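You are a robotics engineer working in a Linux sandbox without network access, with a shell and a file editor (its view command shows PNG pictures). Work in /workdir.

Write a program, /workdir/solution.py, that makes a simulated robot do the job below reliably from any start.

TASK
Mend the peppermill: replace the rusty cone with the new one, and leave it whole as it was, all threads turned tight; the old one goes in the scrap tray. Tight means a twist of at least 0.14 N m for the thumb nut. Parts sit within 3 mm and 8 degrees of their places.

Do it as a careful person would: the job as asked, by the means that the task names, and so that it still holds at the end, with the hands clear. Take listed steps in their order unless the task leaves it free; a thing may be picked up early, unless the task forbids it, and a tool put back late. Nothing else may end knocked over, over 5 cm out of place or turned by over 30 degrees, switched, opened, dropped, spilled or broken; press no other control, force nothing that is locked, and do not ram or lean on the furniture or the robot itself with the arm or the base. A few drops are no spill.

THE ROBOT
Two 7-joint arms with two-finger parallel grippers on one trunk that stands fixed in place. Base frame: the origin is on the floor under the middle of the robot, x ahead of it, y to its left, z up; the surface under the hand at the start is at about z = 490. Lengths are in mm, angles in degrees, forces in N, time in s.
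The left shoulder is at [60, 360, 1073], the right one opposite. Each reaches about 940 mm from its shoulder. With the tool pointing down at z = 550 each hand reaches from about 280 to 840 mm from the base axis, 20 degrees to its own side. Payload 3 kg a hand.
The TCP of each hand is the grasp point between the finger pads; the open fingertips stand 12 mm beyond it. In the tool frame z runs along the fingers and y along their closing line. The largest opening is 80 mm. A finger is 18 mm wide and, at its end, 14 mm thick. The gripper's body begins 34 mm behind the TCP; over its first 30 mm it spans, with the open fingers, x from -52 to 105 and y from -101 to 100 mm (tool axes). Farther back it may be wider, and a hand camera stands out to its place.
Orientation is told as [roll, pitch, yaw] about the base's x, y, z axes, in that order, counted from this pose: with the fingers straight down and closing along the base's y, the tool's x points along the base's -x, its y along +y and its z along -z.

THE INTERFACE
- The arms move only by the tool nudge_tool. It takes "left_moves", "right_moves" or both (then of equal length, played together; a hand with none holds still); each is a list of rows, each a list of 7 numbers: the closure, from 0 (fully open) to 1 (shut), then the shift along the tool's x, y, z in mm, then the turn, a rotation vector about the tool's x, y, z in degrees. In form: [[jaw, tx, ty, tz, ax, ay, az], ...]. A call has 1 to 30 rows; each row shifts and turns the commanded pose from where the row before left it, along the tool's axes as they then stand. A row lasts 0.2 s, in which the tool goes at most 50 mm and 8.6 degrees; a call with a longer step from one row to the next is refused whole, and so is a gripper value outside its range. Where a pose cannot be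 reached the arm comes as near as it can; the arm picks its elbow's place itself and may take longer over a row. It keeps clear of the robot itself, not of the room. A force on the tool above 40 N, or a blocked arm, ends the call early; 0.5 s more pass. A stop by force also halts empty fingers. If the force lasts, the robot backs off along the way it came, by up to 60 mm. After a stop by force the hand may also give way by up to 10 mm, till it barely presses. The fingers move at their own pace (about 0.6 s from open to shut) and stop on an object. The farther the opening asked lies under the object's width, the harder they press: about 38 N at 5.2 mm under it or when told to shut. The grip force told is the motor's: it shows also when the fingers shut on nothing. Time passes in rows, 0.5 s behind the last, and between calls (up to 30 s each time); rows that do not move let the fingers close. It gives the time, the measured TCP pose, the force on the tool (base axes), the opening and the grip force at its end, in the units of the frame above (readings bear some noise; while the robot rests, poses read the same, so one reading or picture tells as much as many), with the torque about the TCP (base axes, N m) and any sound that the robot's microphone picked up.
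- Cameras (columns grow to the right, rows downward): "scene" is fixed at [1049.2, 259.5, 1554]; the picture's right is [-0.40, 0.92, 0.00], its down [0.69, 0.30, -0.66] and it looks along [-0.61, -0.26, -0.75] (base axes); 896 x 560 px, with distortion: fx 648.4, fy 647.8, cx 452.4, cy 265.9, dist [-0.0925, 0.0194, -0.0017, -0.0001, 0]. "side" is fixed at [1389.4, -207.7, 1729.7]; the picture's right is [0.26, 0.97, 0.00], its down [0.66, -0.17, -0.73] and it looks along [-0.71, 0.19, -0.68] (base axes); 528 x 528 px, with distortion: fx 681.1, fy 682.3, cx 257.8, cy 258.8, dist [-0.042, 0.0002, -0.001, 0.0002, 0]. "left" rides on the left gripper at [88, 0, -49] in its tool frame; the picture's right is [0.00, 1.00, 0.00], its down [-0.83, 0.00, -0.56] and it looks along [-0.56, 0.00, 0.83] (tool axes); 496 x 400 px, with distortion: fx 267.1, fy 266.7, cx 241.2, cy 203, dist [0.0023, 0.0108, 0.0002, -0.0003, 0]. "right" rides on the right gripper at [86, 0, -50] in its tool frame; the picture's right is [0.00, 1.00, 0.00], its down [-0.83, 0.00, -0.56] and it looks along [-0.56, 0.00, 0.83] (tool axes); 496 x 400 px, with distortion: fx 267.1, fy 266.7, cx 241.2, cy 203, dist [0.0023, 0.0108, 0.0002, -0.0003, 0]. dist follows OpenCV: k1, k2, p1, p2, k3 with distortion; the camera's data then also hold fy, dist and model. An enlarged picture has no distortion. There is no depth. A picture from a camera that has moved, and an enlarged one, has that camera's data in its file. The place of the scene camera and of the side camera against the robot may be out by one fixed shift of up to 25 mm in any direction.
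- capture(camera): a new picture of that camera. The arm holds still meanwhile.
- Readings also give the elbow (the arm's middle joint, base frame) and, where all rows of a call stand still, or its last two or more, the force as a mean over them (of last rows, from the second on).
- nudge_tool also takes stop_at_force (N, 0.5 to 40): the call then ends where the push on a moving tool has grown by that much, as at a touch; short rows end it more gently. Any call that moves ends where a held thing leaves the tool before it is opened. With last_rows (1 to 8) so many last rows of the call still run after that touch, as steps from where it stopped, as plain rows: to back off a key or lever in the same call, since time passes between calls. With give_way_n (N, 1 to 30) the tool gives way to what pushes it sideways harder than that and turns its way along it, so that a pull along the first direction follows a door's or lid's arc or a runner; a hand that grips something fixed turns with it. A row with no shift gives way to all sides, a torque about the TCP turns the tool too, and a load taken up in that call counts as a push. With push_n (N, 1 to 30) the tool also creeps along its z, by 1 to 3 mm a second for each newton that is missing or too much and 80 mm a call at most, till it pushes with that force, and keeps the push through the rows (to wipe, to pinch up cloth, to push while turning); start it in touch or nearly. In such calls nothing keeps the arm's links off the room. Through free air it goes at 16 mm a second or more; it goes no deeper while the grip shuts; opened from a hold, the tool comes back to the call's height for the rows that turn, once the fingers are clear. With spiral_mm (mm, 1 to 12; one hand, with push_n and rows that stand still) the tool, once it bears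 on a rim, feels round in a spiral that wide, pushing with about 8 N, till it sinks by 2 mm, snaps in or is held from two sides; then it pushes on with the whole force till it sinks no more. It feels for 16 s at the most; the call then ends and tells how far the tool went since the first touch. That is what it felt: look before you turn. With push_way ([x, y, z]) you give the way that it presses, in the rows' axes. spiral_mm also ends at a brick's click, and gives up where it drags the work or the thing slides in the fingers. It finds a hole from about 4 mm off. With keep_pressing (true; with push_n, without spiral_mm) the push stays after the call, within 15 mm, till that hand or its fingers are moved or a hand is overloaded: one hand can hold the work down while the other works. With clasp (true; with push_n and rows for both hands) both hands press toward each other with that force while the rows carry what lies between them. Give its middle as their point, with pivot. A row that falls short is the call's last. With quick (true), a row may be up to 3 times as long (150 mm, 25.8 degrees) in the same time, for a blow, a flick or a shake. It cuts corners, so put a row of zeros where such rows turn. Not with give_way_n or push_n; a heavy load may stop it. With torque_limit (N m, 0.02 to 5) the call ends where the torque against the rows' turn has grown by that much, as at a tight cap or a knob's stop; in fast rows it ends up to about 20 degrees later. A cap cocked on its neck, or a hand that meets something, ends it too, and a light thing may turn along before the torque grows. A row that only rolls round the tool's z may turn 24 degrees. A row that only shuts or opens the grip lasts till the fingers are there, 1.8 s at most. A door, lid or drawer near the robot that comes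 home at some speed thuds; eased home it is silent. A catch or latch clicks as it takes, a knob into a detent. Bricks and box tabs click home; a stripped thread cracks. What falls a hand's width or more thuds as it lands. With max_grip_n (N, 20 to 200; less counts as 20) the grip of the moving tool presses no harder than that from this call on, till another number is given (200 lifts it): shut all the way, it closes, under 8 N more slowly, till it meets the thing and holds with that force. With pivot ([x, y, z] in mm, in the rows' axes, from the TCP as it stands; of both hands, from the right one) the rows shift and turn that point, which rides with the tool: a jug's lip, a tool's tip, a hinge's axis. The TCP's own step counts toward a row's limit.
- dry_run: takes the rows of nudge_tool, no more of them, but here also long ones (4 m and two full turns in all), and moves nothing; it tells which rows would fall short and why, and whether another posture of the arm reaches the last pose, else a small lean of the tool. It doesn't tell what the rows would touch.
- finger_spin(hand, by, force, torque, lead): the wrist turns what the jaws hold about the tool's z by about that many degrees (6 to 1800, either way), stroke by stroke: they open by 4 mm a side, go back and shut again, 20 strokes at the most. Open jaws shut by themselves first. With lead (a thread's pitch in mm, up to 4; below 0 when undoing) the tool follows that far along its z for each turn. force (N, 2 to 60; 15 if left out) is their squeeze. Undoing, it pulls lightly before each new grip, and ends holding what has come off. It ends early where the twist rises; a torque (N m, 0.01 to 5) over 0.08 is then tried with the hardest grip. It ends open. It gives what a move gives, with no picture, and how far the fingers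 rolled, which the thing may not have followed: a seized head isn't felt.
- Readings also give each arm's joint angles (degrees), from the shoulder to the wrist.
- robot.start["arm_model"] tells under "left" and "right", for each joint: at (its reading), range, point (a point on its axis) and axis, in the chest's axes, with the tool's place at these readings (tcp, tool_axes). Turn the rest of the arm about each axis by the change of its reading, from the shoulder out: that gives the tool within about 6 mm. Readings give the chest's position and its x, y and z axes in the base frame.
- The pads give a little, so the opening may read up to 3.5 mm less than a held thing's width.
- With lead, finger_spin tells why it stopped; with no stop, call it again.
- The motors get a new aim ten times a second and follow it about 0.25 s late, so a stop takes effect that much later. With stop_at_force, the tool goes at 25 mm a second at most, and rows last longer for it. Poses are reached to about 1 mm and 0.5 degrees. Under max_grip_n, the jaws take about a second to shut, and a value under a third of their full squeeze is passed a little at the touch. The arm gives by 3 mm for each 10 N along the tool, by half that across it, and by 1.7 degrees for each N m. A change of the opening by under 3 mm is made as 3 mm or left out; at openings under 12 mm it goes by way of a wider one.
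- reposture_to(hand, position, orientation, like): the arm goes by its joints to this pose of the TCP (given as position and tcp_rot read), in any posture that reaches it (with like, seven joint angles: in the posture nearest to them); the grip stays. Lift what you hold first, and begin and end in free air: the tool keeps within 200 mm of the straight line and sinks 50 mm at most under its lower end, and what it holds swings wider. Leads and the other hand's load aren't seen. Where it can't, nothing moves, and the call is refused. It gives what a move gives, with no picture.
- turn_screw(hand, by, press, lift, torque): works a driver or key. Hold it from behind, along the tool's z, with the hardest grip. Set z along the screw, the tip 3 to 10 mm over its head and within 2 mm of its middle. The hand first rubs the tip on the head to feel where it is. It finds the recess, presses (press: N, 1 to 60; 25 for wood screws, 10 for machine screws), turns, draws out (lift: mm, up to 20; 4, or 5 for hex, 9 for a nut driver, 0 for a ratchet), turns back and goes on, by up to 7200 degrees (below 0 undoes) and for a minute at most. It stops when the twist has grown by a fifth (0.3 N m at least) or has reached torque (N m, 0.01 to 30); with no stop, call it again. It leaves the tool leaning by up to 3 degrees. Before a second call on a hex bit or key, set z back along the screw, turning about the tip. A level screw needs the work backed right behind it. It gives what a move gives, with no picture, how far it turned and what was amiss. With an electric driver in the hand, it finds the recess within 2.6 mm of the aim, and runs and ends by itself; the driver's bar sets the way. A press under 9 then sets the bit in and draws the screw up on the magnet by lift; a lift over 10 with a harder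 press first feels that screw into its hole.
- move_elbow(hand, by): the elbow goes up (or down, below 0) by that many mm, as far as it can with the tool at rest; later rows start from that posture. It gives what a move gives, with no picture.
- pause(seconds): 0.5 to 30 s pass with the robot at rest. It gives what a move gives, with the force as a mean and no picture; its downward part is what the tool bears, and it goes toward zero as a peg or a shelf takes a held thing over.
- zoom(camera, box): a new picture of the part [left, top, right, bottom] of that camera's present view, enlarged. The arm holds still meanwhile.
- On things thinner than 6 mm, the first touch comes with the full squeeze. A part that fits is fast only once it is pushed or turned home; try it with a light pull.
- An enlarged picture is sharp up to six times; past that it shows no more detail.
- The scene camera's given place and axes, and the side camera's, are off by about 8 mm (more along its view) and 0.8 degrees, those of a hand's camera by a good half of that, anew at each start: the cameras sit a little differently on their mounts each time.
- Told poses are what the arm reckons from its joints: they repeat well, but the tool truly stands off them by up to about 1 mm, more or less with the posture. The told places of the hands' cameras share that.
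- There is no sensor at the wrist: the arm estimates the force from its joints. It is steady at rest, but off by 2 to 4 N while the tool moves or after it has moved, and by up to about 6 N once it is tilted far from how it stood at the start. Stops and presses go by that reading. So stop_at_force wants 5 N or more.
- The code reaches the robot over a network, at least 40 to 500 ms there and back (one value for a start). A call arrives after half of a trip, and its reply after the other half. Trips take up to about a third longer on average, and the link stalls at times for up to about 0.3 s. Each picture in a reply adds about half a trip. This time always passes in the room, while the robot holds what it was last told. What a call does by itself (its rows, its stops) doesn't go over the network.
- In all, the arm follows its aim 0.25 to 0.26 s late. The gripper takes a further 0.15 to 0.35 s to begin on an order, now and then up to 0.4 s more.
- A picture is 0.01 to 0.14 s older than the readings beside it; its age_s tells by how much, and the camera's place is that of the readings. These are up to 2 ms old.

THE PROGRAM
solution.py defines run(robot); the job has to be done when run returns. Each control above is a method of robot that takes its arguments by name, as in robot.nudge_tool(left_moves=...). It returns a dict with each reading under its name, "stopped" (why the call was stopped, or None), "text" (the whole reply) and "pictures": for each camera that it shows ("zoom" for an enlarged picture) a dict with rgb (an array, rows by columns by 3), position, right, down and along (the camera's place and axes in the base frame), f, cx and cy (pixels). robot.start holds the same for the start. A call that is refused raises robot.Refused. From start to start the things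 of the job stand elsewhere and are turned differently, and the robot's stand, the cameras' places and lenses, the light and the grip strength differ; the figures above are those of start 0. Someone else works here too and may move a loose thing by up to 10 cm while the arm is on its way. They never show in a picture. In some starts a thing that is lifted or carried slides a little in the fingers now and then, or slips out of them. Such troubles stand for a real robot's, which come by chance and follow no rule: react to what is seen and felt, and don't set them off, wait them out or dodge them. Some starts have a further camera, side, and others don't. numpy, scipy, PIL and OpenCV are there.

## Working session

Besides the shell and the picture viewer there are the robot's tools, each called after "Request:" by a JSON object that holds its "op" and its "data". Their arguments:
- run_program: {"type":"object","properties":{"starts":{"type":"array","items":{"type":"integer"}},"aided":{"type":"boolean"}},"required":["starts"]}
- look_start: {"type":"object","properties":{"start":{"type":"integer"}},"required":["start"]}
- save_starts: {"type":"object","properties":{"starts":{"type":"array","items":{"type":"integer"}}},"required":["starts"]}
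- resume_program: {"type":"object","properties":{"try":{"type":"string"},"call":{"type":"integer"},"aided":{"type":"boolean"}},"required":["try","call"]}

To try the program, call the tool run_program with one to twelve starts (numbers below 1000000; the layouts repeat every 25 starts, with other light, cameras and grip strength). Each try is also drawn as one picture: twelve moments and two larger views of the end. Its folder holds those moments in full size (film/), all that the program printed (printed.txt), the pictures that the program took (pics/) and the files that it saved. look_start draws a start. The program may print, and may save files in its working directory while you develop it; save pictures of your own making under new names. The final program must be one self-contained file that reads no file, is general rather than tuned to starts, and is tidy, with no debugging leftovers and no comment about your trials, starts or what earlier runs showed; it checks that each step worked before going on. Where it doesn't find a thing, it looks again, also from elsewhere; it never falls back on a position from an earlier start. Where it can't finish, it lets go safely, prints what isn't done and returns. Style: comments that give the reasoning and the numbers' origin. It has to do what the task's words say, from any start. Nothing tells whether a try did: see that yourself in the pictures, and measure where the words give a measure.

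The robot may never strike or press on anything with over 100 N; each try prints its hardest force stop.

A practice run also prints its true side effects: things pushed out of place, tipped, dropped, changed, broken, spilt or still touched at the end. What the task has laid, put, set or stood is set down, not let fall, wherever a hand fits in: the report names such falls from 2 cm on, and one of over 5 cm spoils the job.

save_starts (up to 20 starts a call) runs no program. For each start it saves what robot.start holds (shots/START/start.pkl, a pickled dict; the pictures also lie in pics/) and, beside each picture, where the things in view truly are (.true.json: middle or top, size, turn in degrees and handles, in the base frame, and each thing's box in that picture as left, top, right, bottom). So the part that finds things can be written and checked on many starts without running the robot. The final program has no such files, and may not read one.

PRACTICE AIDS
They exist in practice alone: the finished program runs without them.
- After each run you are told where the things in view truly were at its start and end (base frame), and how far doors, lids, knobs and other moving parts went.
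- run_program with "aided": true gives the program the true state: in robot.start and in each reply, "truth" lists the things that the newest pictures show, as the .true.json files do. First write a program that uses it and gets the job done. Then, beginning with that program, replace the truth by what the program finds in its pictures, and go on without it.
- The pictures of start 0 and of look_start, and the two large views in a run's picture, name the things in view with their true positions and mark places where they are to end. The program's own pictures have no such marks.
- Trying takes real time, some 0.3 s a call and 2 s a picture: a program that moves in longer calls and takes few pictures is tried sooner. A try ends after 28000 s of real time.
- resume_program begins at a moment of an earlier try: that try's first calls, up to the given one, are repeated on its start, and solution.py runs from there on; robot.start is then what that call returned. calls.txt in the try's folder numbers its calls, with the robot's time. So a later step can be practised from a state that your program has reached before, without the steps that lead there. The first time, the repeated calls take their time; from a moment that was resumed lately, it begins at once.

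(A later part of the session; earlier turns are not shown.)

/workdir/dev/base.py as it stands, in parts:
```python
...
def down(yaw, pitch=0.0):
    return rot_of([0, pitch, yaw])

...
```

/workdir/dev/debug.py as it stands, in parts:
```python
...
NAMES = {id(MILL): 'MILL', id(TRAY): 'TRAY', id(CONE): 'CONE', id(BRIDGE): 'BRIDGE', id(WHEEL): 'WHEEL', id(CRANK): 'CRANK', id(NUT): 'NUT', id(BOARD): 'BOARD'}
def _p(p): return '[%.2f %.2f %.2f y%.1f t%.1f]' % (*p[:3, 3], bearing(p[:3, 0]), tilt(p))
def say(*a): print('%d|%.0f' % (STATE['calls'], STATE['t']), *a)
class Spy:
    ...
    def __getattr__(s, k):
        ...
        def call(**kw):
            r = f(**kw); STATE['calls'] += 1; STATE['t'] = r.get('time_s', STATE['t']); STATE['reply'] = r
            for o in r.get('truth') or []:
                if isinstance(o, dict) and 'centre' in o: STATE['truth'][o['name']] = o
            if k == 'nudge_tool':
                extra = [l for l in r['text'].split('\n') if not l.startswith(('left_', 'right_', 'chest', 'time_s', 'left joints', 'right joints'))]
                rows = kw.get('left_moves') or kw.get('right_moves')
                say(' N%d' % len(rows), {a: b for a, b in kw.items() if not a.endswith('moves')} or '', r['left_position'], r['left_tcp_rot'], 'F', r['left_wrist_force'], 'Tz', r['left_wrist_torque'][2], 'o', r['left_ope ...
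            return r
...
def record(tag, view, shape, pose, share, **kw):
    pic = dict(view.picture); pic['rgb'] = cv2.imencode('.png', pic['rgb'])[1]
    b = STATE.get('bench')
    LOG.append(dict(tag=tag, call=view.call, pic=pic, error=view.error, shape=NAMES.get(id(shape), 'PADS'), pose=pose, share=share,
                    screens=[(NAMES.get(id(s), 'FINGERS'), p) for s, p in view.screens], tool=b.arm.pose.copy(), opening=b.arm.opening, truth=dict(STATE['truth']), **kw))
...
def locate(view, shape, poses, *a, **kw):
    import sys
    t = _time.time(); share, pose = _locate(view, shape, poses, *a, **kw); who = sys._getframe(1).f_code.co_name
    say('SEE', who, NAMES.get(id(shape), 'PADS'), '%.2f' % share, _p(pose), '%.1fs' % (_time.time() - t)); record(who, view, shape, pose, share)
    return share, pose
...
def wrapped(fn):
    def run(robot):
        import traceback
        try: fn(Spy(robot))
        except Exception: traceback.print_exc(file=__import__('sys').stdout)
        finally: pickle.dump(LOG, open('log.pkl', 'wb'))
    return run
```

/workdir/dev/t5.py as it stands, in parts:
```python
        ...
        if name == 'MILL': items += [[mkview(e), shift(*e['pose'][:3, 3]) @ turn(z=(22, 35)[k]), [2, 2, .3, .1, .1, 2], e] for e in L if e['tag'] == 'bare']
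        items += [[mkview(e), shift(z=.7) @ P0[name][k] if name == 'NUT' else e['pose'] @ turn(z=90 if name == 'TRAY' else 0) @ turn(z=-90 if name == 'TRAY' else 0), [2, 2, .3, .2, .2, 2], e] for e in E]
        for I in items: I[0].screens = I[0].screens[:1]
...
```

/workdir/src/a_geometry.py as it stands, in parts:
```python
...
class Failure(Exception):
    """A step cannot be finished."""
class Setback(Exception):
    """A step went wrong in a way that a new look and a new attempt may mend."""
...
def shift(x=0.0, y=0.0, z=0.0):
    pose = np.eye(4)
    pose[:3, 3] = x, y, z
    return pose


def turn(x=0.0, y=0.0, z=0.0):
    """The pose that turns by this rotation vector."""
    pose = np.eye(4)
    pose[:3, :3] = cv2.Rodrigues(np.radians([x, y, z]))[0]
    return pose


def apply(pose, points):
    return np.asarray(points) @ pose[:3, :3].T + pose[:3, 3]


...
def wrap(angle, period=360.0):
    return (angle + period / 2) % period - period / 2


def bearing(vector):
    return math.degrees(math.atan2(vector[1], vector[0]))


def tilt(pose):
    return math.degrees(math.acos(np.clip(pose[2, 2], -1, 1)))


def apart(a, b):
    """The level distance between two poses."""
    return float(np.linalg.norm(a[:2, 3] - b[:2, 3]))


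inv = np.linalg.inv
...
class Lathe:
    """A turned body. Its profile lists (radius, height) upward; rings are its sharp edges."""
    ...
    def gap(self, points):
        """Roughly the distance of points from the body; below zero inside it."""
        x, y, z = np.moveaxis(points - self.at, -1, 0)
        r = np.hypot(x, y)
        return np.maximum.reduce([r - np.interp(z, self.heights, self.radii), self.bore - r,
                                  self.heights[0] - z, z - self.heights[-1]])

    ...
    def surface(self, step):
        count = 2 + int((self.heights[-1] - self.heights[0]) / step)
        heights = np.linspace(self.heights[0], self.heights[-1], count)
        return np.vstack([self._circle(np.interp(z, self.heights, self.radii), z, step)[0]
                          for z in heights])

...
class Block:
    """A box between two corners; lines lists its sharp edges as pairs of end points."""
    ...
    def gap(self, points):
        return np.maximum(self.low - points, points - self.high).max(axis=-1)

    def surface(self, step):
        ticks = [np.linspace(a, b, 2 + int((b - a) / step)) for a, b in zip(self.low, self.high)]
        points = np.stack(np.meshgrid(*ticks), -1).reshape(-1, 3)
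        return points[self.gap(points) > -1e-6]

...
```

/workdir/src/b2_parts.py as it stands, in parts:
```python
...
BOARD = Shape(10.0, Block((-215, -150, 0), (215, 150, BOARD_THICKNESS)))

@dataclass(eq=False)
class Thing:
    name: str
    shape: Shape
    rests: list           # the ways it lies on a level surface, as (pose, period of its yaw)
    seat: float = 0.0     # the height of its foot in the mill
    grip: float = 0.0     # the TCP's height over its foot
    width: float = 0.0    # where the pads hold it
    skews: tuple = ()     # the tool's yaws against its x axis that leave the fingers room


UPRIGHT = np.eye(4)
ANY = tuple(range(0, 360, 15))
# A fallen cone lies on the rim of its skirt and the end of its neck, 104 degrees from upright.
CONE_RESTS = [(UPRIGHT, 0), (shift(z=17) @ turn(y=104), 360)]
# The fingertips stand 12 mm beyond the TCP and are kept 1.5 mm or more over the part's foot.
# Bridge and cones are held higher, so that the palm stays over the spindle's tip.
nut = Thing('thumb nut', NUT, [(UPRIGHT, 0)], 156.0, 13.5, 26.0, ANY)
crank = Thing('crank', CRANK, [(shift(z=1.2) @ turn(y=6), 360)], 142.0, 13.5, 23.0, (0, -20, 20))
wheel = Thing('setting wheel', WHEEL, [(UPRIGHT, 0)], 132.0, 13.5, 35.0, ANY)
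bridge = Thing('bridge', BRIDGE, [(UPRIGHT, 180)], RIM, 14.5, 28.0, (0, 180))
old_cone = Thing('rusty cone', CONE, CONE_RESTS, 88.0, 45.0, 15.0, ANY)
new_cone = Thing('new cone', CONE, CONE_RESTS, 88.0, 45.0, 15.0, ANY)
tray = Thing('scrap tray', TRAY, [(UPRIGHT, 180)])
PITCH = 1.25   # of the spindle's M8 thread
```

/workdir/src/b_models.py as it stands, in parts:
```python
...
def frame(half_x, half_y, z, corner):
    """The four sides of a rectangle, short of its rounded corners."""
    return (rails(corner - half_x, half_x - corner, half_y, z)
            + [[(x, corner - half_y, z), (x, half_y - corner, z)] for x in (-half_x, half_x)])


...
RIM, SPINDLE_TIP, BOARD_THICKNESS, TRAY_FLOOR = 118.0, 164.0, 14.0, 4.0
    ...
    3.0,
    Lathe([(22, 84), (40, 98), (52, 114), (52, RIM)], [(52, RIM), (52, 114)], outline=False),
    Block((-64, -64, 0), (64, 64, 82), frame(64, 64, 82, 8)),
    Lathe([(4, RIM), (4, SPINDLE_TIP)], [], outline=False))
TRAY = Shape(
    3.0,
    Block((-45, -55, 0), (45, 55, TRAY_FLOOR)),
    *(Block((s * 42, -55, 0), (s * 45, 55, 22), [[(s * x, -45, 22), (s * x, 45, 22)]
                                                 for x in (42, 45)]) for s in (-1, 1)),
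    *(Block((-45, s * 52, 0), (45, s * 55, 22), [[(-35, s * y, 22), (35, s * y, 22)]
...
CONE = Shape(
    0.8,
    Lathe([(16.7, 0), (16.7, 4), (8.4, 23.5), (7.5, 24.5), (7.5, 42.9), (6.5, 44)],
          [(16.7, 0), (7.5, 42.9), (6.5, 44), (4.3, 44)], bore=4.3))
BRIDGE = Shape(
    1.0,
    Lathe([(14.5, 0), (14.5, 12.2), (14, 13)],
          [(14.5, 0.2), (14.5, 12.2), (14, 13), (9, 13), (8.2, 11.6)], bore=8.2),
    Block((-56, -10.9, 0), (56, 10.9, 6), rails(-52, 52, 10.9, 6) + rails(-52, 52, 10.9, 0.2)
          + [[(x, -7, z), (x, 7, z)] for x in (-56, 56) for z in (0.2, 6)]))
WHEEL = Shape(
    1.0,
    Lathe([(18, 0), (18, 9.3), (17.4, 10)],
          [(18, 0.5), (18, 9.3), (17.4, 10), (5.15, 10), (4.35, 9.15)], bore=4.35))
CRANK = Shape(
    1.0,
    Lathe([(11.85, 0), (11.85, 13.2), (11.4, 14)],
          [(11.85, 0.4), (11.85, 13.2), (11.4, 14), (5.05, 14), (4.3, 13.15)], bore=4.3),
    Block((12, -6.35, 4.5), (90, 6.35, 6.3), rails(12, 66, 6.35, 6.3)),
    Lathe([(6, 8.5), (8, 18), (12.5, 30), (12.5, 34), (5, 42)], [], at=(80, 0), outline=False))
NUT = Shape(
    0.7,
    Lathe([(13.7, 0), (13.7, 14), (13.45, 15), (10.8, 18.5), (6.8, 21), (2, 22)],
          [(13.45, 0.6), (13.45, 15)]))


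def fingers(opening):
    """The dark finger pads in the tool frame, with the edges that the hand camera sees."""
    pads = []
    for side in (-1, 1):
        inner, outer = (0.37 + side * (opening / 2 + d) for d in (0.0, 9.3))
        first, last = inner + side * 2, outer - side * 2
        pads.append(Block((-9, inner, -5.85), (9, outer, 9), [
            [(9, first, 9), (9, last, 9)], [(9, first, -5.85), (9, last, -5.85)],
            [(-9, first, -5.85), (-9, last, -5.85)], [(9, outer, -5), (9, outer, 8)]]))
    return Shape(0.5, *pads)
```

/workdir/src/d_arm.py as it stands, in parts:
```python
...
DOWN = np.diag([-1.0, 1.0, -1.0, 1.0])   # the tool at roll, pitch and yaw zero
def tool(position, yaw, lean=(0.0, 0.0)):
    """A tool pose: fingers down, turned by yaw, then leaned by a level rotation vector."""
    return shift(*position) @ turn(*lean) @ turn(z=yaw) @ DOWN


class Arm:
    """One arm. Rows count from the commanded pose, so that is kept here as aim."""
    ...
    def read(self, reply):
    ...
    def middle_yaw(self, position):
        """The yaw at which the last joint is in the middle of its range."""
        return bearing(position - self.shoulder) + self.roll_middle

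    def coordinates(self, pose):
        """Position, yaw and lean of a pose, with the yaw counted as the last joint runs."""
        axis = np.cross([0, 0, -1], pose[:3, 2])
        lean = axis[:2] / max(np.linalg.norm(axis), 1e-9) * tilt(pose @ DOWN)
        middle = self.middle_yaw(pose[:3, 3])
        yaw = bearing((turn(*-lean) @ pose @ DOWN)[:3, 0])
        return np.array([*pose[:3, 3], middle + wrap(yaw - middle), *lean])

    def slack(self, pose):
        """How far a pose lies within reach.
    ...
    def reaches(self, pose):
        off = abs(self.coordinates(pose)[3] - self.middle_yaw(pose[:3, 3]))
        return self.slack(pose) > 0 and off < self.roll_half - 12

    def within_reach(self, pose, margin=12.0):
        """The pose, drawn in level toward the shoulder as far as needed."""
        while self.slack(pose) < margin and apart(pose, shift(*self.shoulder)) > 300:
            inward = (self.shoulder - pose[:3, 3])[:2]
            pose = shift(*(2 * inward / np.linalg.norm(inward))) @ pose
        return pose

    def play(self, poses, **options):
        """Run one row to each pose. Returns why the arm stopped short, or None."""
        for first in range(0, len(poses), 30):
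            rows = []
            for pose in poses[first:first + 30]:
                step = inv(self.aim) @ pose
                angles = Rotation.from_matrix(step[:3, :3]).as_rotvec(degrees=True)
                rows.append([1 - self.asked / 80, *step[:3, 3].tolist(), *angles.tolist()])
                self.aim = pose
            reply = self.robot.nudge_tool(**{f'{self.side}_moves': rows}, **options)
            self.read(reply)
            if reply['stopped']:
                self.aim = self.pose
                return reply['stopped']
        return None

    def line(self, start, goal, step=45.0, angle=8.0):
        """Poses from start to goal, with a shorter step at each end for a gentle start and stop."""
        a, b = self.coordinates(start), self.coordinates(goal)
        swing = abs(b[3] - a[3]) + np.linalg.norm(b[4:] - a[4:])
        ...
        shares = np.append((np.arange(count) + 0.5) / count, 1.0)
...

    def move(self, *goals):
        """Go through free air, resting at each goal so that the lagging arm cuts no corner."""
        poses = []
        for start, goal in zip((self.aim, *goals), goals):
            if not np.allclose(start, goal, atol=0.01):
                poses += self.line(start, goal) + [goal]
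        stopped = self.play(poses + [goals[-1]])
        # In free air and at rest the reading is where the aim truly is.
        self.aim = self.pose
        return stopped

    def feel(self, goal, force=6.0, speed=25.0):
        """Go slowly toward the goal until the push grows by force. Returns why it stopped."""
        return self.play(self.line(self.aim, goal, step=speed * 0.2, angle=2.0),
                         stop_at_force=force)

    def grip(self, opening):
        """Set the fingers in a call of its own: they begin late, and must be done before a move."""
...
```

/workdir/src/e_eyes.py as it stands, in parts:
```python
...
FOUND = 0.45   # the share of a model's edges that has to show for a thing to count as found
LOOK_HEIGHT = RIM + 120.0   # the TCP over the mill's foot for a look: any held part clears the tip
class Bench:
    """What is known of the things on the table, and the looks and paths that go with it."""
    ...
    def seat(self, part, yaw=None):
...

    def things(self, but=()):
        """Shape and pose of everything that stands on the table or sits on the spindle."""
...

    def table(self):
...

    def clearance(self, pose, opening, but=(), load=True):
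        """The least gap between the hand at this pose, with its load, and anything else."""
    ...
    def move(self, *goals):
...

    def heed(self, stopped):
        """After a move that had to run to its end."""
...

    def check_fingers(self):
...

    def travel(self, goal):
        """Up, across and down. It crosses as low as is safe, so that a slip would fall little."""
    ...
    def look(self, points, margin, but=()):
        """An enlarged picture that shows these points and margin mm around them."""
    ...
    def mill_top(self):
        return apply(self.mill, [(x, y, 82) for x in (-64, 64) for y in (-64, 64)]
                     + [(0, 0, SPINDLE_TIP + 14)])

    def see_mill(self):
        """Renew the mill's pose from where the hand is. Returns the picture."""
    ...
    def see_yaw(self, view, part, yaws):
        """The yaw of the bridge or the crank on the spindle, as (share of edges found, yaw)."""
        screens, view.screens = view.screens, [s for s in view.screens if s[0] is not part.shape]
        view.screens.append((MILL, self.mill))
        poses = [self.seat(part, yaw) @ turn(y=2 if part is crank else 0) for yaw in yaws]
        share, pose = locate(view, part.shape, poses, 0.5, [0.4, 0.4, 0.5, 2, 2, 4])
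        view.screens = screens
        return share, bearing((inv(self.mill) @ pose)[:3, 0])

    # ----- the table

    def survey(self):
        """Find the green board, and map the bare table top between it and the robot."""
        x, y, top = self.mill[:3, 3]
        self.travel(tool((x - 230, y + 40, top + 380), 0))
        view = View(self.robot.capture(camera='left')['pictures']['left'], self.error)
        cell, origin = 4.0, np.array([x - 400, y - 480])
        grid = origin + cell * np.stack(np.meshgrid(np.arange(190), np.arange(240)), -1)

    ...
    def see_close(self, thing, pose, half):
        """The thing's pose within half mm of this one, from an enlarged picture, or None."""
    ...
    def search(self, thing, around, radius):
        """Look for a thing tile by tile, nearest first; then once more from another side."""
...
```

View /tmp/m.png

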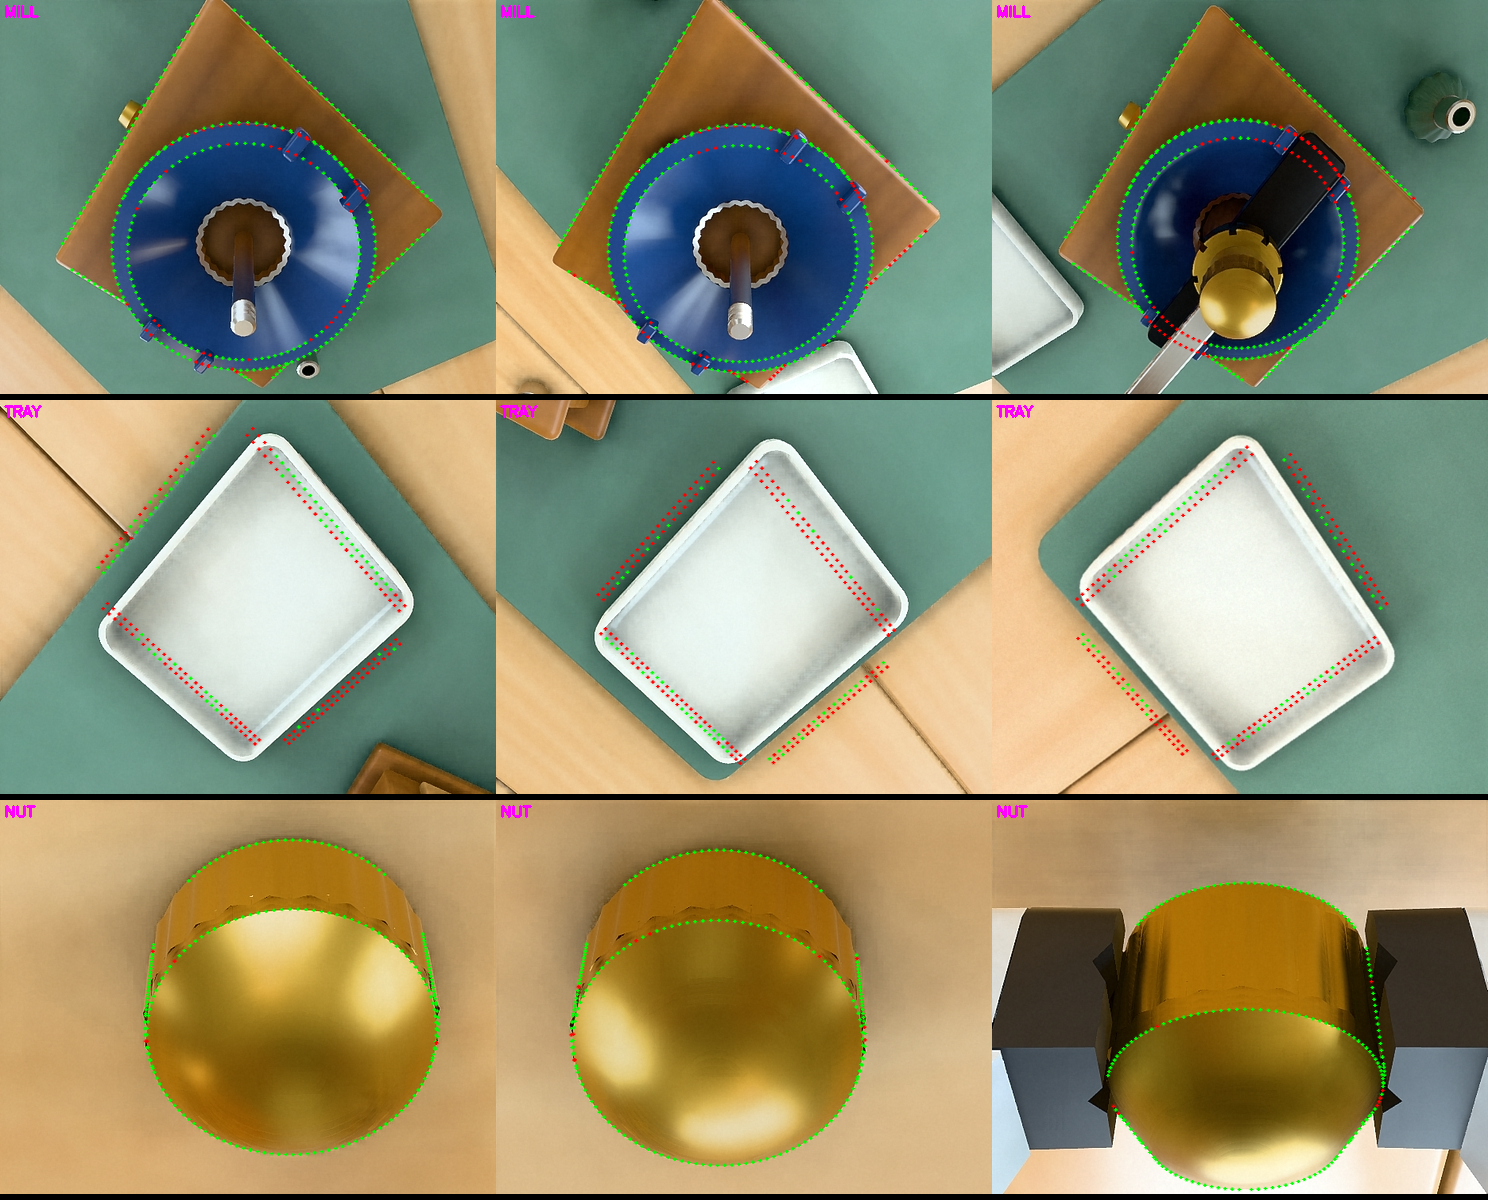

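```bash
cd /workdir && sed -i "s/ @ turn(z=-90 if name == 'TRAY' else 0)//" dev/t5.py && python3 dev/t5.py TRAY; python3 - <<'EOF'
s = open('/workdir/src/b_models.py').read()
s = s.replace("[(52, RIM), (52, 114)], outline=False),\n    Block((-64, -64, 0), (64, 64, 82), frame(64, 64, 82, 8)),", "[(52, RIM), (46, RIM)], outline=False),\n    Block((-64, -64, 0), (64, 64, 85), frame(64, 64, 85, 8)),").replace("Lathe([(22, 84), (40, 98)", "Lathe([(22, 85), (40, 98)")
s = s.replace("""    Lathe([(13.7, 0), (13.7, 14), (13.45, 15), (10.8, 18.5), (6.8, 21), (2, 22)],
          [(13.45, 0.6), (13.45, 15)]))""", """    Lathe([(13.6, 0), (13.6, 14.5), (13.4, 15.5), (10.8, 18.5), (8.8, 20.4), (5.5, 21.7), (2, 22.3)],
          [(13.45, 1.1), (13.4, 15.5)]))""")
open('/workdir/src/b_models.py','w').write(s)

s = open('/workdir/src/b2_parts.py').read()
i = s.index("@dataclass")
s = s[:i] + '''@dataclass(eq=False)
class Thing:
    name: str
    shape: Shape
    rests: list           # the ways it lies on a level surface, as (pose, period of its yaw)
    seat: float = 0.0     # the height of its foot in the mill
    period: int = 360     # the turn after which it looks the same on the spindle
    grip: float = 0.0     # the TCP's height over its foot
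    width: float = 0.0    # the opening that is read when the pads hold it
    skews: tuple = tuple(range(0, 360, 15))   # yaws of the tool against it that the fingers fit


UPRIGHT = np.eye(4)
# A fallen cone lies on the rim of its skirt and the end of its neck, 104 degrees from upright.
CONE_RESTS = [(UPRIGHT, 0), (shift(z=17) @ turn(y=104), 360)]
# The fingertips stand 12 mm beyond the TCP and are kept 1.5 mm or more over the part's foot.
# Bridge and cones are held higher, so that the palm stays over the spindle's tip.
nut = Thing('thumb nut', NUT, [(UPRIGHT, 0)], 156.0, 15, 13.5, 26.2)
crank = Thing('crank', CRANK, [(shift(z=1.1) @ turn(y=5.5), 360)], 142.0, 360, 13.5, 23.3,
              (0, -20, 20))
wheel = Thing('setting wheel', WHEEL, [(UPRIGHT, 0)], 132.0, 36, 13.5, 35.1)
bridge = Thing('bridge', BRIDGE, [(UPRIGHT, 180)], RIM, 180, 14.5, 28.4, (0, 180))
old_cone = Thing('rusty cone', CONE, CONE_RESTS, 88.0, 15, 45.0, 14.3)
new_cone = Thing('new cone', CONE, CONE_RESTS, 88.0, 15, 45.0, 14.3)
tray = Thing('scrap tray', TRAY, [(UPRIGHT, 180)])
PITCH = 1.25   # of the spindle's M8 thread
'''
open('/workdir/src/b2_parts.py','w').write(s)

s = open('/workdir/src/d_arm.py').read()
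s = s.replace('''            rows = []
            for pose in poses[first:first + 30]:''', '''            rows, start = [], self.aim
            for pose in poses[first:first + 30]:''')
s = s.replace('''            if reply['stopped']:
                self.aim = self.pose
                return reply['stopped']
''', '''            if reply['stopped'] or 'push_n' in options:
                self.aim = self.pose
            if reply['stopped']:
                return reply['stopped']
''').replace("rows, start = [], self.aim", "rows = []")
s = s.replace('''        # In free air and at rest the reading is where the aim truly is.
        self.aim = self.pose
        return stopped
''', '''        # One reading may be a millimetre short of settled, but their mean is the true aim.
        aim, reading = self.coordinates(self.aim), self.coordinates(self.pose)
        c = aim + (reading - aim) * (0.2 if np.abs(reading - aim).max() < 3 else 1.0)
        self.aim = tool(c[:3], c[3], c[4:])
        return stopped
''')
s = s.replace('''        return self.play(self.line(self.aim, goal, step=speed * 0.2, angle=2.0),
                         stop_at_force=force)
''', '''        poses = self.line(self.aim, goal, step=speed * 0.2, angle=2.0)
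        stopped = self.play(poses, stop_at_force=force)
        way = goal[:3, 3] - poses[0][:3, 3]
        if stopped and np.linalg.norm(way) > 0.1:
            # The aim now lies on the line, as far along as the tool got.
            left = (goal[:3, 3] - self.pose[:3, 3]) @ way / (way @ way)
            self.aim = shift(*(-left * way)) @ goal
        return stopped
''')
open('/workdir/src/d_arm.py','w').write(s)
s = open('/workdir/src/e_eyes.py').read()
s = s.replace("[(x, y, 82) for", "[(x, y, 85) for")
s = s.replace('''    # ----- the table
''', '''    def see_rise(self, view, part):
        """How far a part on the spindle stands over its seat."""
        view.screens = [screen for screen in view.screens if screen[0] is not part.shape]
        poses = [shift(z=rise) @ self.seat(part) for rise in np.arange(-1, 10, 0.4)]
        share, pose = locate(view, part.shape, poses, 0.1, [0.15, 0.15, 2, 0.5, 0.5, 3])
        if share < FOUND:
            raise Setback(f'the {part.name} was not seen on the spindle')
        return pose[2, 3] - self.seat(part)[2, 3]

    def see_hold(self):
        """Renew the held part's pose. Between the pads it can slide, and swing about their line."""
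        part, pose = self.held, self.arm.pose @ self.hold
        points = part.shape.points[np.hypot(*part.shape.points[:, :2].T) < 60]
        view = self.look(apply(pose, points), 8, but=[part])
        axes = self.arm.pose[:3, [2, 0, 1]]
        share, seen = refine(view, part.shape, pose, [0.5, 0.5, 0.5, 2, 0.5, 1], axes)
        poses = [self.arm.pose @ turn(y=swing) @ self.hold for swing in range(-18, 19, 3)]
        other, slid = locate(view, part.shape, poses, 7, [3, 3, 0.5, 2, 0.5, 4], axes)
        if other > share + 0.05:
            share, seen = other, slid
        if share < FOUND:
            raise Setback(f'the {part.name} was not seen in the fingers')
        self.hold = inv(self.arm.pose) @ seen

    # ----- the table
''')
open('/workdir/src/e_eyes.py','w').write(s)
EOF
cat > src/f_job.py <<'EOF'


# ------------------------------------------------------------------------------------------ job

HOVER = 55.0    # the TCP's height over a grip for the last look
STROKE = 300.0  # the last joint runs through 328 degrees


class Mender(Bench):
    """The steps of the job. Each can be run again after a Setback and goes on from what is so."""

    def __init__(self, robot):
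        super().__init__(robot)
        self.yaws = {}   # how each part sat on the spindle at first

    def insist(self, step, *arguments):
        for _ in range(5):
            try:
                return step(*arguments)
            except Setback as setback:
                print(f'Trying again: {setback}.')
        raise Failure(f'gave up at {step.__name__.replace("_", " ")}')

    # ----- taking and letting go

    def grasps(self, part, pose):
        """Tool poses that hold an upright part, the handiest first."""
        now = self.arm.coordinates(self.arm.aim)[3]
        for lean in (0, 10, -10, 20, -20) if part.shape is CONE else (0,):
            poses = [pose @ shift(z=part.grip) @ turn(z=skew) @ turn(y=lean) @ DOWN
                     for skew in part.skews]
            if part is not crank:
                poses.sort(key=lambda grasp: abs(self.arm.coordinates(grasp)[3] - now))
            yield from poses

    def over_spindle(self, part, grasp):
        """From a grasp of the seated part, the pose in which its foot is 5 mm over the tip."""
        return shift(z=SPINDLE_TIP + 5 - part.seat) @ grasp

    def seating(self, part, hold):
        """The tool pose that seats a part held like this, turned as it was if that can be."""
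        for yaw in sorted(range(0, 360, part.period), key=lambda yaw: abs(wrap(yaw))):
            pose = self.seat(part, self.yaws[part] + yaw) @ inv(hold)
            if self.arm.reaches(pose) and self.arm.reaches(self.over_spindle(part, pose)):
                return pose, self.yaws[part] + yaw
        return None

    def fits(self, grasp, opening, part):
        """Whether the arm reaches a grasp and can come straight down to it."""
        return all(self.arm.reaches(pose) and self.clearance(pose, opening, [part], False) > 0.3
                   for pose in (shift(z=rise) @ grasp for rise in (0, 25, HOVER)))

    def close_on(self, part, pose, grasp):
        """Come down around the part, shut the fingers and check that they hold it."""
        above = shift(z=14 + max(apply(pose, part.shape.pieces[0].surface(4))[:, 2].max()
                                 - grasp[2, 3], 0) + 3) @ grasp
        self.move(above)
        if self.arm.feel(grasp, 7.0):
            self.move(shift(z=HOVER) @ grasp)
            raise Setback(f'the fingers met something at the {part.name}')
        self.arm.play([grasp] * 2)
        self.arm.grip(0.0)
        if abs(self.arm.opening - part.width) > 2.5:
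            self.arm.grip(part.width + 14)
            self.move(shift(z=HOVER) @ grasp)
            raise Setback(f'the fingers did not close on the {part.name}')
        self.note_hold(part, pose)

    def note_hold(self, part, pose):
        self.stack.pop(part, None)
        self.loose.pop(part, None)
        self.held, self.hold = part, inv(self.arm.pose) @ pose
        # The pads draw it onto their middle plane.
        self.hold[1, 3] -= apply(self.hold, [0, 0, part.grip])[1] - PADS_OFF

    def let_go(self):
        part, self.held = self.held, None
        self.arm.grip(part.width + 14)
        self.move(self.arm.within_reach(shift(z=HOVER) @ self.arm.aim, 0))

    def take_off(self, part):
        """Lift a part off the spindle."""
        self.arm.asked = part.width + 14
        for _ in range(2):
            pose = self.seat(part)
            grasp = next((g for g in self.grasps(part, pose) if self.arm.reaches(g)
                          and self.arm.reaches(self.over_spindle(part, g))), None)
            if grasp is None:
                raise Failure(f'the {part.name} is out of reach')
            self.travel(self.arm.within_reach(shift(z=LOOK_HEIGHT - part.seat - part.grip) @ grasp))
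            view = self.see_mill()
            if part is crank:
                self.see_crank(view)
            change = self.seat(part) @ inv(pose)
            if abs(bearing(change[:3, 0])) < 10:
                break
        self.close_on(part, self.seat(part), change @ grasp)
        self.heed(self.arm.feel(self.over_spindle(part, self.arm.aim), 10.0))

    def pick_up(self, part):
        """Take a part from the table, after a look from right above it."""
        for _ in range(5):
            pose = self.loose[part]
            fallen = tilt(pose) > 45
            opening = part.width + 14
            grasp = next((g for g in (self.neck_grasps(pose) if fallen else self.grasps(part, pose))
                          if self.fits(g, opening, part)
                          and (fallen or part is old_cone or self.seating(part, inv(g) @ pose))),
                         None)
            if grasp is None:
                raise Failure(f'the hand cannot get at the {part.name}')
            self.arm.asked = opening
            self.travel(shift(z=HOVER) @ grasp)
            seen = self.see_close(part, pose, 12)
            if seen is None:
                self.search(part, pose[:3, 3], 130)
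                continue
            self.loose[part] = seen
            if apart(seen, pose) < 4 and abs(bearing((seen @ inv(pose))[:3, 0])) < 5:
                self.close_on(part, seen, seen @ inv(pose) @ grasp)
                self.move(shift(z=25) @ self.arm.aim)
                if not fallen:
                    return
                self.stand_up(part)
        raise Setback(f'the {part.name} did not stay where it was seen')

    def take(self, part):
        if self.held is not part:
            (self.take_off if part in self.stack else self.pick_up)(part)

    # ----- a cone that lies on its side

    def neck_grasps(self, pose):
        """Grips across the neck, with the hand leaned over it as far as the table lets it."""
        heading = bearing(pose[:3, 2])
        floor = apply(pose, CONE.points)[:, 2].min()
        # Leaning away from the camera's side, the hand has 18 degrees more room than toward it,
        # and as much less when it sets the cone down.
        for less, (lean, swing) in itertools.product((0, 4, 8), ((39, 0), (21, 180))):
            a = math.radians(lean - less)
            point = [*apply(pose, [0, 0, 39])[:2], floor + 12 * math.cos(a) + 9 * math.sin(a) + 1.5]
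            yield shift(*point) @ turn(z=heading) @ turn(y=lean - less) @ turn(z=swing) @ DOWN

    def stand_up(self, part):
        """Swing the hand over and set the cone on the rim of its skirt; let go, it rocks upright.

        Its weight lies 13 mm over a foot of 17 mm radius, so it does so from up to 51 degrees.
        """
        self.see_hold()
        for lean in range(20, 43, 3):
            pose = shift(z=16.7 * math.sin(math.radians(lean))) @ turn(y=lean)
            if self.clearance(shift(-2000, 0, self.table()) @ pose @ inv(self.hold), 40,
                              load=False) > 2:
                break
        self.set_on_table(part, pose)

    # ----- putting down

    def lower(self, goal, speed=10.0):
        """Go down till the load meets something. Returns how far over the goal that was."""
        stopped = self.arm.feel(shift(z=-6) @ goal, 6.0, speed)
        self.check_fingers()
        return self.arm.pose[2, 3] - goal[2, 3] if stopped else -math.inf

    def set_on_table(self, part, rest=UPRIGHT):
        """Set the held part down on bare table near the mill, with room for the hand."""
        now = bearing((self.arm.aim @ self.hold @ inv(rest))[:3, 0])
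        others = self.things(but=[BOARD])
        for spot, swing in itertools.product(self.spots, (0, 45, -45, 90, -90, 135, -135, 180)):
            pose = shift(*spot, self.table()) @ turn(z=now + swing) @ rest
            points, goal = apply(pose, part.shape.points), pose @ inv(self.hold)
            if (self.bare(points).min() > 25 and self.arm.slack(goal) > 40
                    and all(shape.gap(apply(inv(at), points)).min() > 50 for shape, at in others)
                    and self.fits(goal, part.width + 14, part)
                    and self.clearance(shift(z=15) @ goal, 60, load=False) > 12):
                break
        else:
            raise Failure(f'there is no room for the {part.name}')
        self.travel(shift(z=12) @ goal)
        if abs(self.lower(goal)) > 5.5:
            self.spots = [other for other in self.spots if np.linalg.norm(other - spot) > 40]
            self.move(shift(z=30) @ self.arm.aim)
            self.see_hold()
            raise Setback(f'the {part.name} did not meet the table where it should')
        self.loose[part] = (shift(*(self.arm.pose @ self.hold)[:2, 3], self.table())
                            @ turn(z=now + swing) @ part.rests[0][0])
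        self.let_go()

    def park(self, part):
        self.take(part)
        self.see_hold()
        self.set_on_table(part)

    def scrap(self):
        """Stand the rusty cone in the tray, as near its middle as the arm can."""
        self.take(old_cone)
        for _ in range(4):
            pose, goal = self.loose[tray], self.tray_goal()
            self.travel(self.arm.within_reach(shift(z=110) @ goal, 0))
            seen = self.see_close(tray, pose, 15)
            if seen is None:
                self.search(tray, pose[:3, 3], 130)
                continue
            self.loose[tray] = seen
            self.see_hold()
            goal = self.tray_goal()
            self.travel(shift(z=30) @ goal)
            self.move(shift(z=10) @ goal)
            if abs(self.lower(goal)) > 5.5:
                self.move(shift(z=40) @ self.arm.aim)
                continue
            self.loose[old_cone] = shift(*(self.arm.pose @ self.hold)[:2, 3],
                                         seen[2, 3] + TRAY_FLOOR)
            self.let_go()
            return
        raise Setback('the rusty cone did not reach the floor of the tray')

    def tray_goal(self):
        middle = self.loose[tray] @ shift(z=TRAY_FLOOR)
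        outward = bearing(middle[:3, 3] - self.arm.shoulder)
        now = bearing((self.arm.aim @ self.hold)[:3, 0])
        # The floor of 84 x 104 mm leaves the skirt 25 and 35 mm to each side.
        places = [(0, 0)] + list(itertools.product((0, 15, -15), (0, 25, -25)))[1:]
        for lean, place in itertools.product((0, 8, 16), places):
            foot = apply(middle, [*place, 16.7 * math.sin(math.radians(lean))])
            for way, swing in itertools.product((0, 40, -40) if lean else (0,),
                                                sorted(range(-180, 180, 20), key=abs)):
                goal = (shift(*foot) @ turn(z=outward + way) @ turn(y=-lean)
                        @ turn(z=now + swing - outward - way) @ inv(self.hold))
                if self.arm.slack(goal) > 8 and self.fits(goal, 30, old_cone):
                    return goal
        raise Failure('the hand cannot get at the tray')

    def put_on(self, part):
        """Thread a part onto the spindle and lower it to its seat."""
        self.take(part)
        goal, _ = self.aim_at_seat(part)
        self.travel(self.arm.within_reach(shift(z=LOOK_HEIGHT - part.seat - part.grip) @ goal))
        self.see_mill()
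        self.see_hold()
        goal, yaw = self.aim_at_seat(part)
        over = self.over_spindle(part, goal)
        self.move(over)
        self.arm.play([self.arm.aim] * 3)
        stopped = self.arm.feel(shift(z=-13) @ over, 6.0, 10.0)
        stopped = stopped or self.arm.feel(shift(z=5) @ goal, 6.0)
        self.check_fingers()
        rise = self.arm.pose[2, 3] - goal[2, 3] if stopped else self.lower(goal)
        if abs(rise) > 2:
            self.heed(self.arm.feel(over, 10.0))
            raise Setback(f'the {part.name} stopped {rise:.1f} mm over its seat')
        self.stack[part] = yaw
        self.let_go()

    def aim_at_seat(self, part):
        found = self.seating(part, self.hold)
        if found is None:
            raise Failure(f'the {part.name} cannot be brought to its seat')
        return found

    def see_crank(self, view):
        share, self.stack[crank] = self.see_yaw(view, crank, range(0, 360, 3))
        if share < 0.3:
            raise Setback('the crank was not seen on the spindle')

    # ----- the nut

    def around_nut(self, rise, swing):
        """The tool on the spindle's axis, swung from the middle of the last joint's range."""
        point = self.mill[:3, 3] + [0, 0, nut.seat + nut.grip + rise]
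        return tool(point, self.arm.middle_yaw(point) + swing)

    def roll(self, angle, step=23.0, **options):
        """Turn the hand about its own axis; above zero undoes the nut."""
        count = math.ceil(abs(angle) / step)
        return self.arm.play([self.arm.aim @ turn(z=-angle * (k + 1) / count)
                              for k in range(count)], **options)

    def grip_nut(self, swing):
        """Wind the open hand to swing, look, and shut it on the nut. Returns the nut's rise."""
        self.arm.asked = nut.width + 14
        if apart(self.arm.aim, self.mill) > 3 or self.arm.aim[2, 3] > self.seat(nut)[2, 3] + 30:
            self.travel(self.arm.within_reach(self.around_nut(70, swing)))
            self.see_mill()
            self.move(self.around_nut(30, swing))
            self.heed(self.arm.feel(self.around_nut(self.rise, swing), 7.0))
        else:
            self.heed(self.roll(self.arm.coordinates(self.around_nut(0, swing))[3]
                                - self.arm.coordinates(self.arm.aim)[3]))
        self.move(self.around_nut(self.rise, swing))
        self.rise = self.see_rise(self.see_mill(), nut)
        self.move(self.around_nut(self.rise, swing))
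        self.arm.grip(0.0)
        if abs(self.arm.opening - nut.width) > 2.5:
            self.arm.grip(nut.width + 14)
            raise Setback('the fingers did not close on the thumb nut')

    def unscrew(self):
        """Undo the nut under a light pull, so that it comes away the moment that it is free."""
        for count in range(16):
            self.grip_nut(-STROKE / 2)
            if count == 0:
                self.tight_rise = self.rise
            pose, start = shift(z=self.rise) @ self.seat(nut), self.arm.pose
            way = 1 if count == 0 else -1
            self.roll(STROKE, push_n=4.0, push_way=[0, 0, way], torque_limit=0.45)
            if self.arm.pose[2, 3] - start[2, 3] > 4:
                self.note_hold(nut, self.arm.pose @ inv(start) @ pose)
                self.move(self.arm.within_reach(self.around_nut(30, STROKE / 2), 0))
                return
            self.rise += STROKE / 360 * PITCH
            self.arm.grip(nut.width + 14)
        raise Failure('the thumb nut does not come off')

    def start_nut(self):
        """Set the nut on the spindle's tip and give it its first turn."""
        self.take(nut)
        self.travel(self.arm.within_reach(self.around_nut(70, STROKE / 2)))
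        self.see_mill()
        self.see_hold()
        turned = self.around_nut(0, STROKE / 2) @ self.hold
        axis = shift(*self.mill[:3, 3]) @ shift(z=SPINDLE_TIP) @ turn(z=bearing(turned[:3, 0]))
        goal = axis @ inv(self.hold)
        self.move(shift(z=5) @ goal)
        self.arm.play([self.arm.aim] * 3)
        if abs(self.lower(goal)) > 3:
            self.move(shift(z=20) @ goal)
            raise Setback('the thumb nut did not meet the spindle')
        axis[2, 3] += self.arm.aim[2, 3] - goal[2, 3]
        self.arm.play([axis @ turn(z=-angle) @ inv(self.hold)
                       for angle in np.linspace(0, STROKE, 39)[1:]], push_n=4.0, torque_limit=0.3)
        self.check_fingers()
        self.rise = SPINDLE_TIP - nut.seat - 1
        self.held, self.stack[nut] = None, 0.0
        self.arm.grip(nut.width + 14)

    def screw_down(self):
        for _ in range(16):
            self.grip_nut(STROKE / 2)
            left = (self.rise - self.tight_rise) / PITCH * 360
            if left < 200:
                break
            self.roll(-min(STROKE, left - 120), push_n=4.0, torque_limit=0.3)
            self.rise -= min(STROKE, left - 120) / 360 * PITCH
            self.arm.grip(nut.width + 14)

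    # ----- the whole

    def take_stock(self):
        """Note how bridge and crank stand, and find the board, the tray and the new cone."""
        self.stack = {old_cone: 0.0, wheel: 0.0, nut: 0.0}
        view = self.see_mill()
        share, yaw = self.see_yaw(view, bridge, (0, 90))
        self.mill = self.mill @ turn(z=90 * round(yaw / 90))
        self.stack[bridge] = 0.0
        self.see_crank(view)
        self.yaws = {**self.stack, new_cone: 0.0}
        self.rise = 0.0
        self.survey()
        self.search(tray, self.mill[:3, 3] + [0, -150, 0], 400)
        self.search(new_cone, self.mill[:3, 3] + [0, 150, 0], 400)

    def mend(self):
        other = Arm(self.robot, 'right')
        other.move(shift(-100, -230, 0) @ other.aim)
        self.insist(self.calibrate)
        self.insist(self.take_stock)
        self.insist(self.unscrew)
        for part in (nut, crank, wheel, bridge):
            self.insist(self.park, part)
        self.insist(self.scrap)
        for part in (new_cone, bridge, wheel, crank):
            self.insist(self.put_on, part)
        self.insist(self.start_nut)
        self.insist(self.screw_down)


def run(robot):
    Mender(robot).mend()
EOF
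python3 - <<'EOF'
s = open('/workdir/src/b_models.py').read()
s = s.replace("def fingers(opening):", "PADS_OFF = 0.37   # the pads' middle plane lies this far along the tool's y\n\n\ndef fingers(opening):").replace("(0.37 + side", "(PADS_OFF + side")
open('/workdir/src/b_models.py','w').write(s)
EOF
cat >> dev/debug.py <<'EOF'
_see_hold = Bench.see_hold
def _sh(s):
    h = s.hold.copy(); _see_hold(s); f = lambda h: np.r_[apply(h, [0, 0, s.held.grip]), Rotation.from_matrix((h @ DOWN)[:3, :3]).as_euler('zyx', degrees=True)]
    say('HOLD', s.held.name, f(h), '->', f(s.hold))
Bench.see_hold = _sh
_refine = refine
def refine(view, shape, pose, *a, **kw):
    import sys
    share, p = _refine(view, shape, pose, *a, **kw); who = sys._getframe(1).f_code.co_name
    if who == 'see_hold': say('SEE tight', NAMES.get(id(shape)), '%.2f' % share, _p(p)); record('tight', view, shape, p, share)
    return share, p
_insist = Mender.insist
def _in(s, step, *a):
    say('STEP', step.__name__, *[x.name for x in a]); return _insist(s, step, *a)
Mender.insist = _in
_lower = Mender.lower
def _lo(s, *a, **k):
    r = _lower(s, *a, **k); say('CONTACT %.2f' % r); return r
Mender.lower = _lo
_cal = Bench.calibrate
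def _ca(b):
    _cal(b); say('CAL', b.error[:3, 3], Rotation.from_matrix(b.error[:3, :3]).as_rotvec(degrees=True), _p(b.mill))
Bench.calibrate = _ca
EOF
python3 - <<'EOF'
s = open('/workdir/dev/debug.py').read()
s = s.replace("def say(*a): print('%d|%.0f' % (STATE['calls'], STATE['t']), *a)", "OUT = open('log.txt', 'w')\ndef say(*a): print('%d|%.0f' % (STATE['calls'], STATE['t']), *a, file=OUT, flush=True)")
s = s.replace("except Exception: traceback.print_exc(file=__import__('sys').stdout)", "except Exception: say(traceback.format_exc()); print(traceback.format_exc()[-400:])")
s = s.replace("'left joints', 'right joints'))]", "'left joints', 'right joints', 'stops so far'))]; extra = [l.replace('the force on the tool changed by as much as was asked; the commanded pose now lies on the row\\'s line, as far along as the tool got', 'TOUCH') for l in extra]")
open('/workdir/dev/debug.py','w').write(s)
EOF
cat > dev/p2.py <<'EOF'

def probe(robot):
    b = Mender(robot); b.mend(); A = b.arm
    for k in range(24):
        b.roll(-10, step=5, push_n=8.0)
        T = [A.torque[2]]
        for i in range(2): A.play([A.aim] * 2); T.append(A.torque[2])
        say('TQ', k, np.round(T, 2), A.coordinates(A.pose)[3].round(1))
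        if k % 2: b.see_mill()
    A.grip(40); b.move(shift(z=80) @ A.aim); v = b.see_mill(); b.see_crank(v); b.see_rise(v, nut)
run = wrapped(probe)
EOF
dev/build.sh dev/debug.py dev/p2.py
```

```text
TRAY [41.56 45.3  51.61 55.17 21.83] [0.6  0.86 0.73 0.43 0.56 0.49 0.61 0.79]
   dz [ 0.1  0.1  0.1  0.2 -0.  -0.  -0.2 -0.1] z [784.2 784.3 784.2 784.3 784.6 784.6 784.4 784.5]
1401 solution.py
```

Request:
{"op": "run_program", "data": {"starts": [0,8,10]}}

```text
start 0: the program ran to its end; ended at 259 s after 91 calls; force stops 0; side effects: none; picture: runs/013_start0/film.png
truly, at the start (base frame, mm): peppermill middle [718.0, 46.0, 866.0], turned -69.0 degrees; new cone middle [739.0, 168.0, 806.0], turned -175.0 degrees; mill bridge middle [722.0, 48.0, 908.0], turned -69.0 degrees; setting wheel middle [722.0, 48.0, 921.0], turned -69.0 degrees; mill crank middle [736.0, 10.0, 946.0], turned -69.0 degrees; thumb nut middle [722.0, 48.0, 951.0], turned -69.0 degrees; rusty cone middle [722.0, 48.0, 894.0], turned -69.0 degrees; scrap tray top [683.0, -125.0, 788.0], turned -89.0 degrees; scrap tray middle [683.0, -125.0, 795.0], turned -89.0 degrees
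truly, at the end (base frame, mm): peppermill middle [719.0, 48.0, 866.0], turned -67.0 degrees; new cone middle [739.0, 168.0, 806.0], turned -175.0 degrees; mill bridge middle [723.0, 51.0, 908.0], turned -67.0 degrees; setting wheel middle [723.0, 50.0, 921.0], turned -67.0 degrees; mill crank middle [741.0, 13.0, 944.0], turned -63.0 degrees; thumb nut middle [546.0, 49.0, 781.0], turned 73.0 degrees; rusty cone middle [723.0, 50.0, 894.0], turned -67.0 degrees; scrap tray top [683.0, -125.0, 788.0], turned -89.0 degrees; green work board middle [754.0, 35.0, 777.0], turned -89.0 degrees; scrap tray middle [683.0, -125.0, 795.0], turned -89.0 degrees

  File "solution.py", line 1120, in park
    self.take(part)
    ~~~~~~~~~^^^^^^
  File "solution.py", line 1059, in take
    (self.take_off if part in self.stack else self.pick_up)(part)
    ~~~~~~~~~~~~~~~~~~~~~~~~~~~~~~~~~~~~~~~~~~~~~~~~~~~~~~~^^^^^^
  File "solution.py", line 1019, in take_off
    raise Failure(f'the {part.name} is out of reach')
<run_path>.Failure: the crank is out of reach

start 8: the program ran to its end; ended at 280 s after 106 calls; force stops 0; side effects: mill nut is still touched; picture: runs/013_start8/film.png
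truly, at the start (base frame, mm): peppermill middle [768.0, 14.0, 866.0], turned -118.0 degrees; new cone middle [789.0, 163.0, 806.0], turned -138.0 degrees; mill bridge middle [771.0, 12.0, 908.0], turned -118.0 degrees; setting wheel middle [771.0, 12.0, 921.0], turned -118.0 degrees; mill crank middle [752.0, -24.0, 946.0], turned -118.0 degrees; thumb nut middle [771.0, 11.0, 951.0], turned -118.0 degrees; rusty cone middle [772.0, 12.0, 894.0], turned -118.0 degrees; scrap tray top [731.0, -153.0, 788.0], turned -87.0 degrees; scrap tray middle [731.0, -153.0, 795.0], turned -87.0 degrees
truly, at the end (base frame, mm): peppermill middle [763.0, 10.0, 866.0], turned -108.0 degrees; new cone middle [789.0, 163.0, 806.0], turned -138.0 degrees; mill bridge middle [767.0, 8.0, 908.0], turned -108.0 degrees; setting wheel middle [768.0, 9.0, 921.0], turned -108.0 degrees; mill crank middle [755.0, -30.0, 944.0], turned -108.0 degrees; thumb nut middle [766.0, 9.0, 984.0], turned 64.0 degrees; rusty cone middle [767.0, 9.0, 894.0], turned -108.0 degrees; scrap tray top [731.0, -153.0, 788.0], turned -87.0 degrees; green work board middle [799.0, 8.0, 777.0], turned -87.0 degrees; scrap tray middle [731.0, -153.0, 795.0], turned -87.0 degrees
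Trying again: the thumb nut was not seen on the spindle.
Trying again: the thumb nut was not seen on the spindle.
Trying again: the thumb nut was not seen on the spindle.
                                                 ~~~~~~~^^^^^^^^^^^^^
  File "solution.py", line 949, in insist
    return step(*arguments)
  File "solution.py", line 1122, in park
    self.set_on_table(part)
    ~~~~~~~~~~~~~~~~~^^^^^^
  File "solution.py", line 1108, in set_on_table
    raise Failure(f'there is no room for the {part.name}')
<run_path>.Failure: there is no room for the thumb nut

start 10: the program ran to its end; ended at 248 s after 90 calls; force stops 0; side effects: mill nut is still touched; picture: runs/013_start10/film.png
truly, at the start (base frame, mm): peppermill middle [731.0, 78.0, 866.0], turned -92.0 degrees; new cone middle [741.0, 366.0, 782.0], turned 141.0 degrees; mill bridge middle [736.0, 78.0, 908.0], turned -92.0 degrees; setting wheel middle [736.0, 78.0, 921.0], turned -92.0 degrees; mill crank middle [734.0, 38.0, 946.0], turned -92.0 degrees; thumb nut middle [736.0, 78.0, 951.0], turned -92.0 degrees; rusty cone middle [736.0, 78.0, 894.0], turned -92.0 degrees; scrap tray top [678.0, -46.0, 788.0], turned -92.0 degrees; scrap tray middle [678.0, -46.0, 795.0], turned -92.0 degrees
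truly, at the end (base frame, mm): peppermill middle [733.0, 80.0, 866.0], turned -92.0 degrees; new cone middle [741.0, 366.0, 782.0], turned 141.0 degrees; mill bridge middle [738.0, 80.0, 908.0], turned -92.0 degrees; setting wheel middle [738.0, 80.0, 921.0], turned -91.0 degrees; mill crank middle [737.0, 39.0, 944.0], turned -90.0 degrees; thumb nut middle [738.0, 81.0, 983.0], turned 138.0 degrees; rusty cone middle [738.0, 80.0, 894.0], turned -92.0 degrees; scrap tray top [678.0, -46.0, 788.0], turned -92.0 degrees; green work board middle [759.0, 109.0, 777.0], turned -92.0 degrees; scrap tray middle [678.0, -46.0, 795.0], turned -92.0 degrees
                                                 ~~~~~~~^^^^^^^^^^^^^
  File "solution.py", line 949, in insist
    return step(*arguments)
  File "solution.py", line 1122, in park
    self.set_on_table(part)
    ~~~~~~~~~~~~~~~~~^^^^^^
  File "solution.py", line 1108, in set_on_table
    raise Failure(f'there is no room for the {part.name}')
<run_path>.Failure: there is no room for the thumb nut
```

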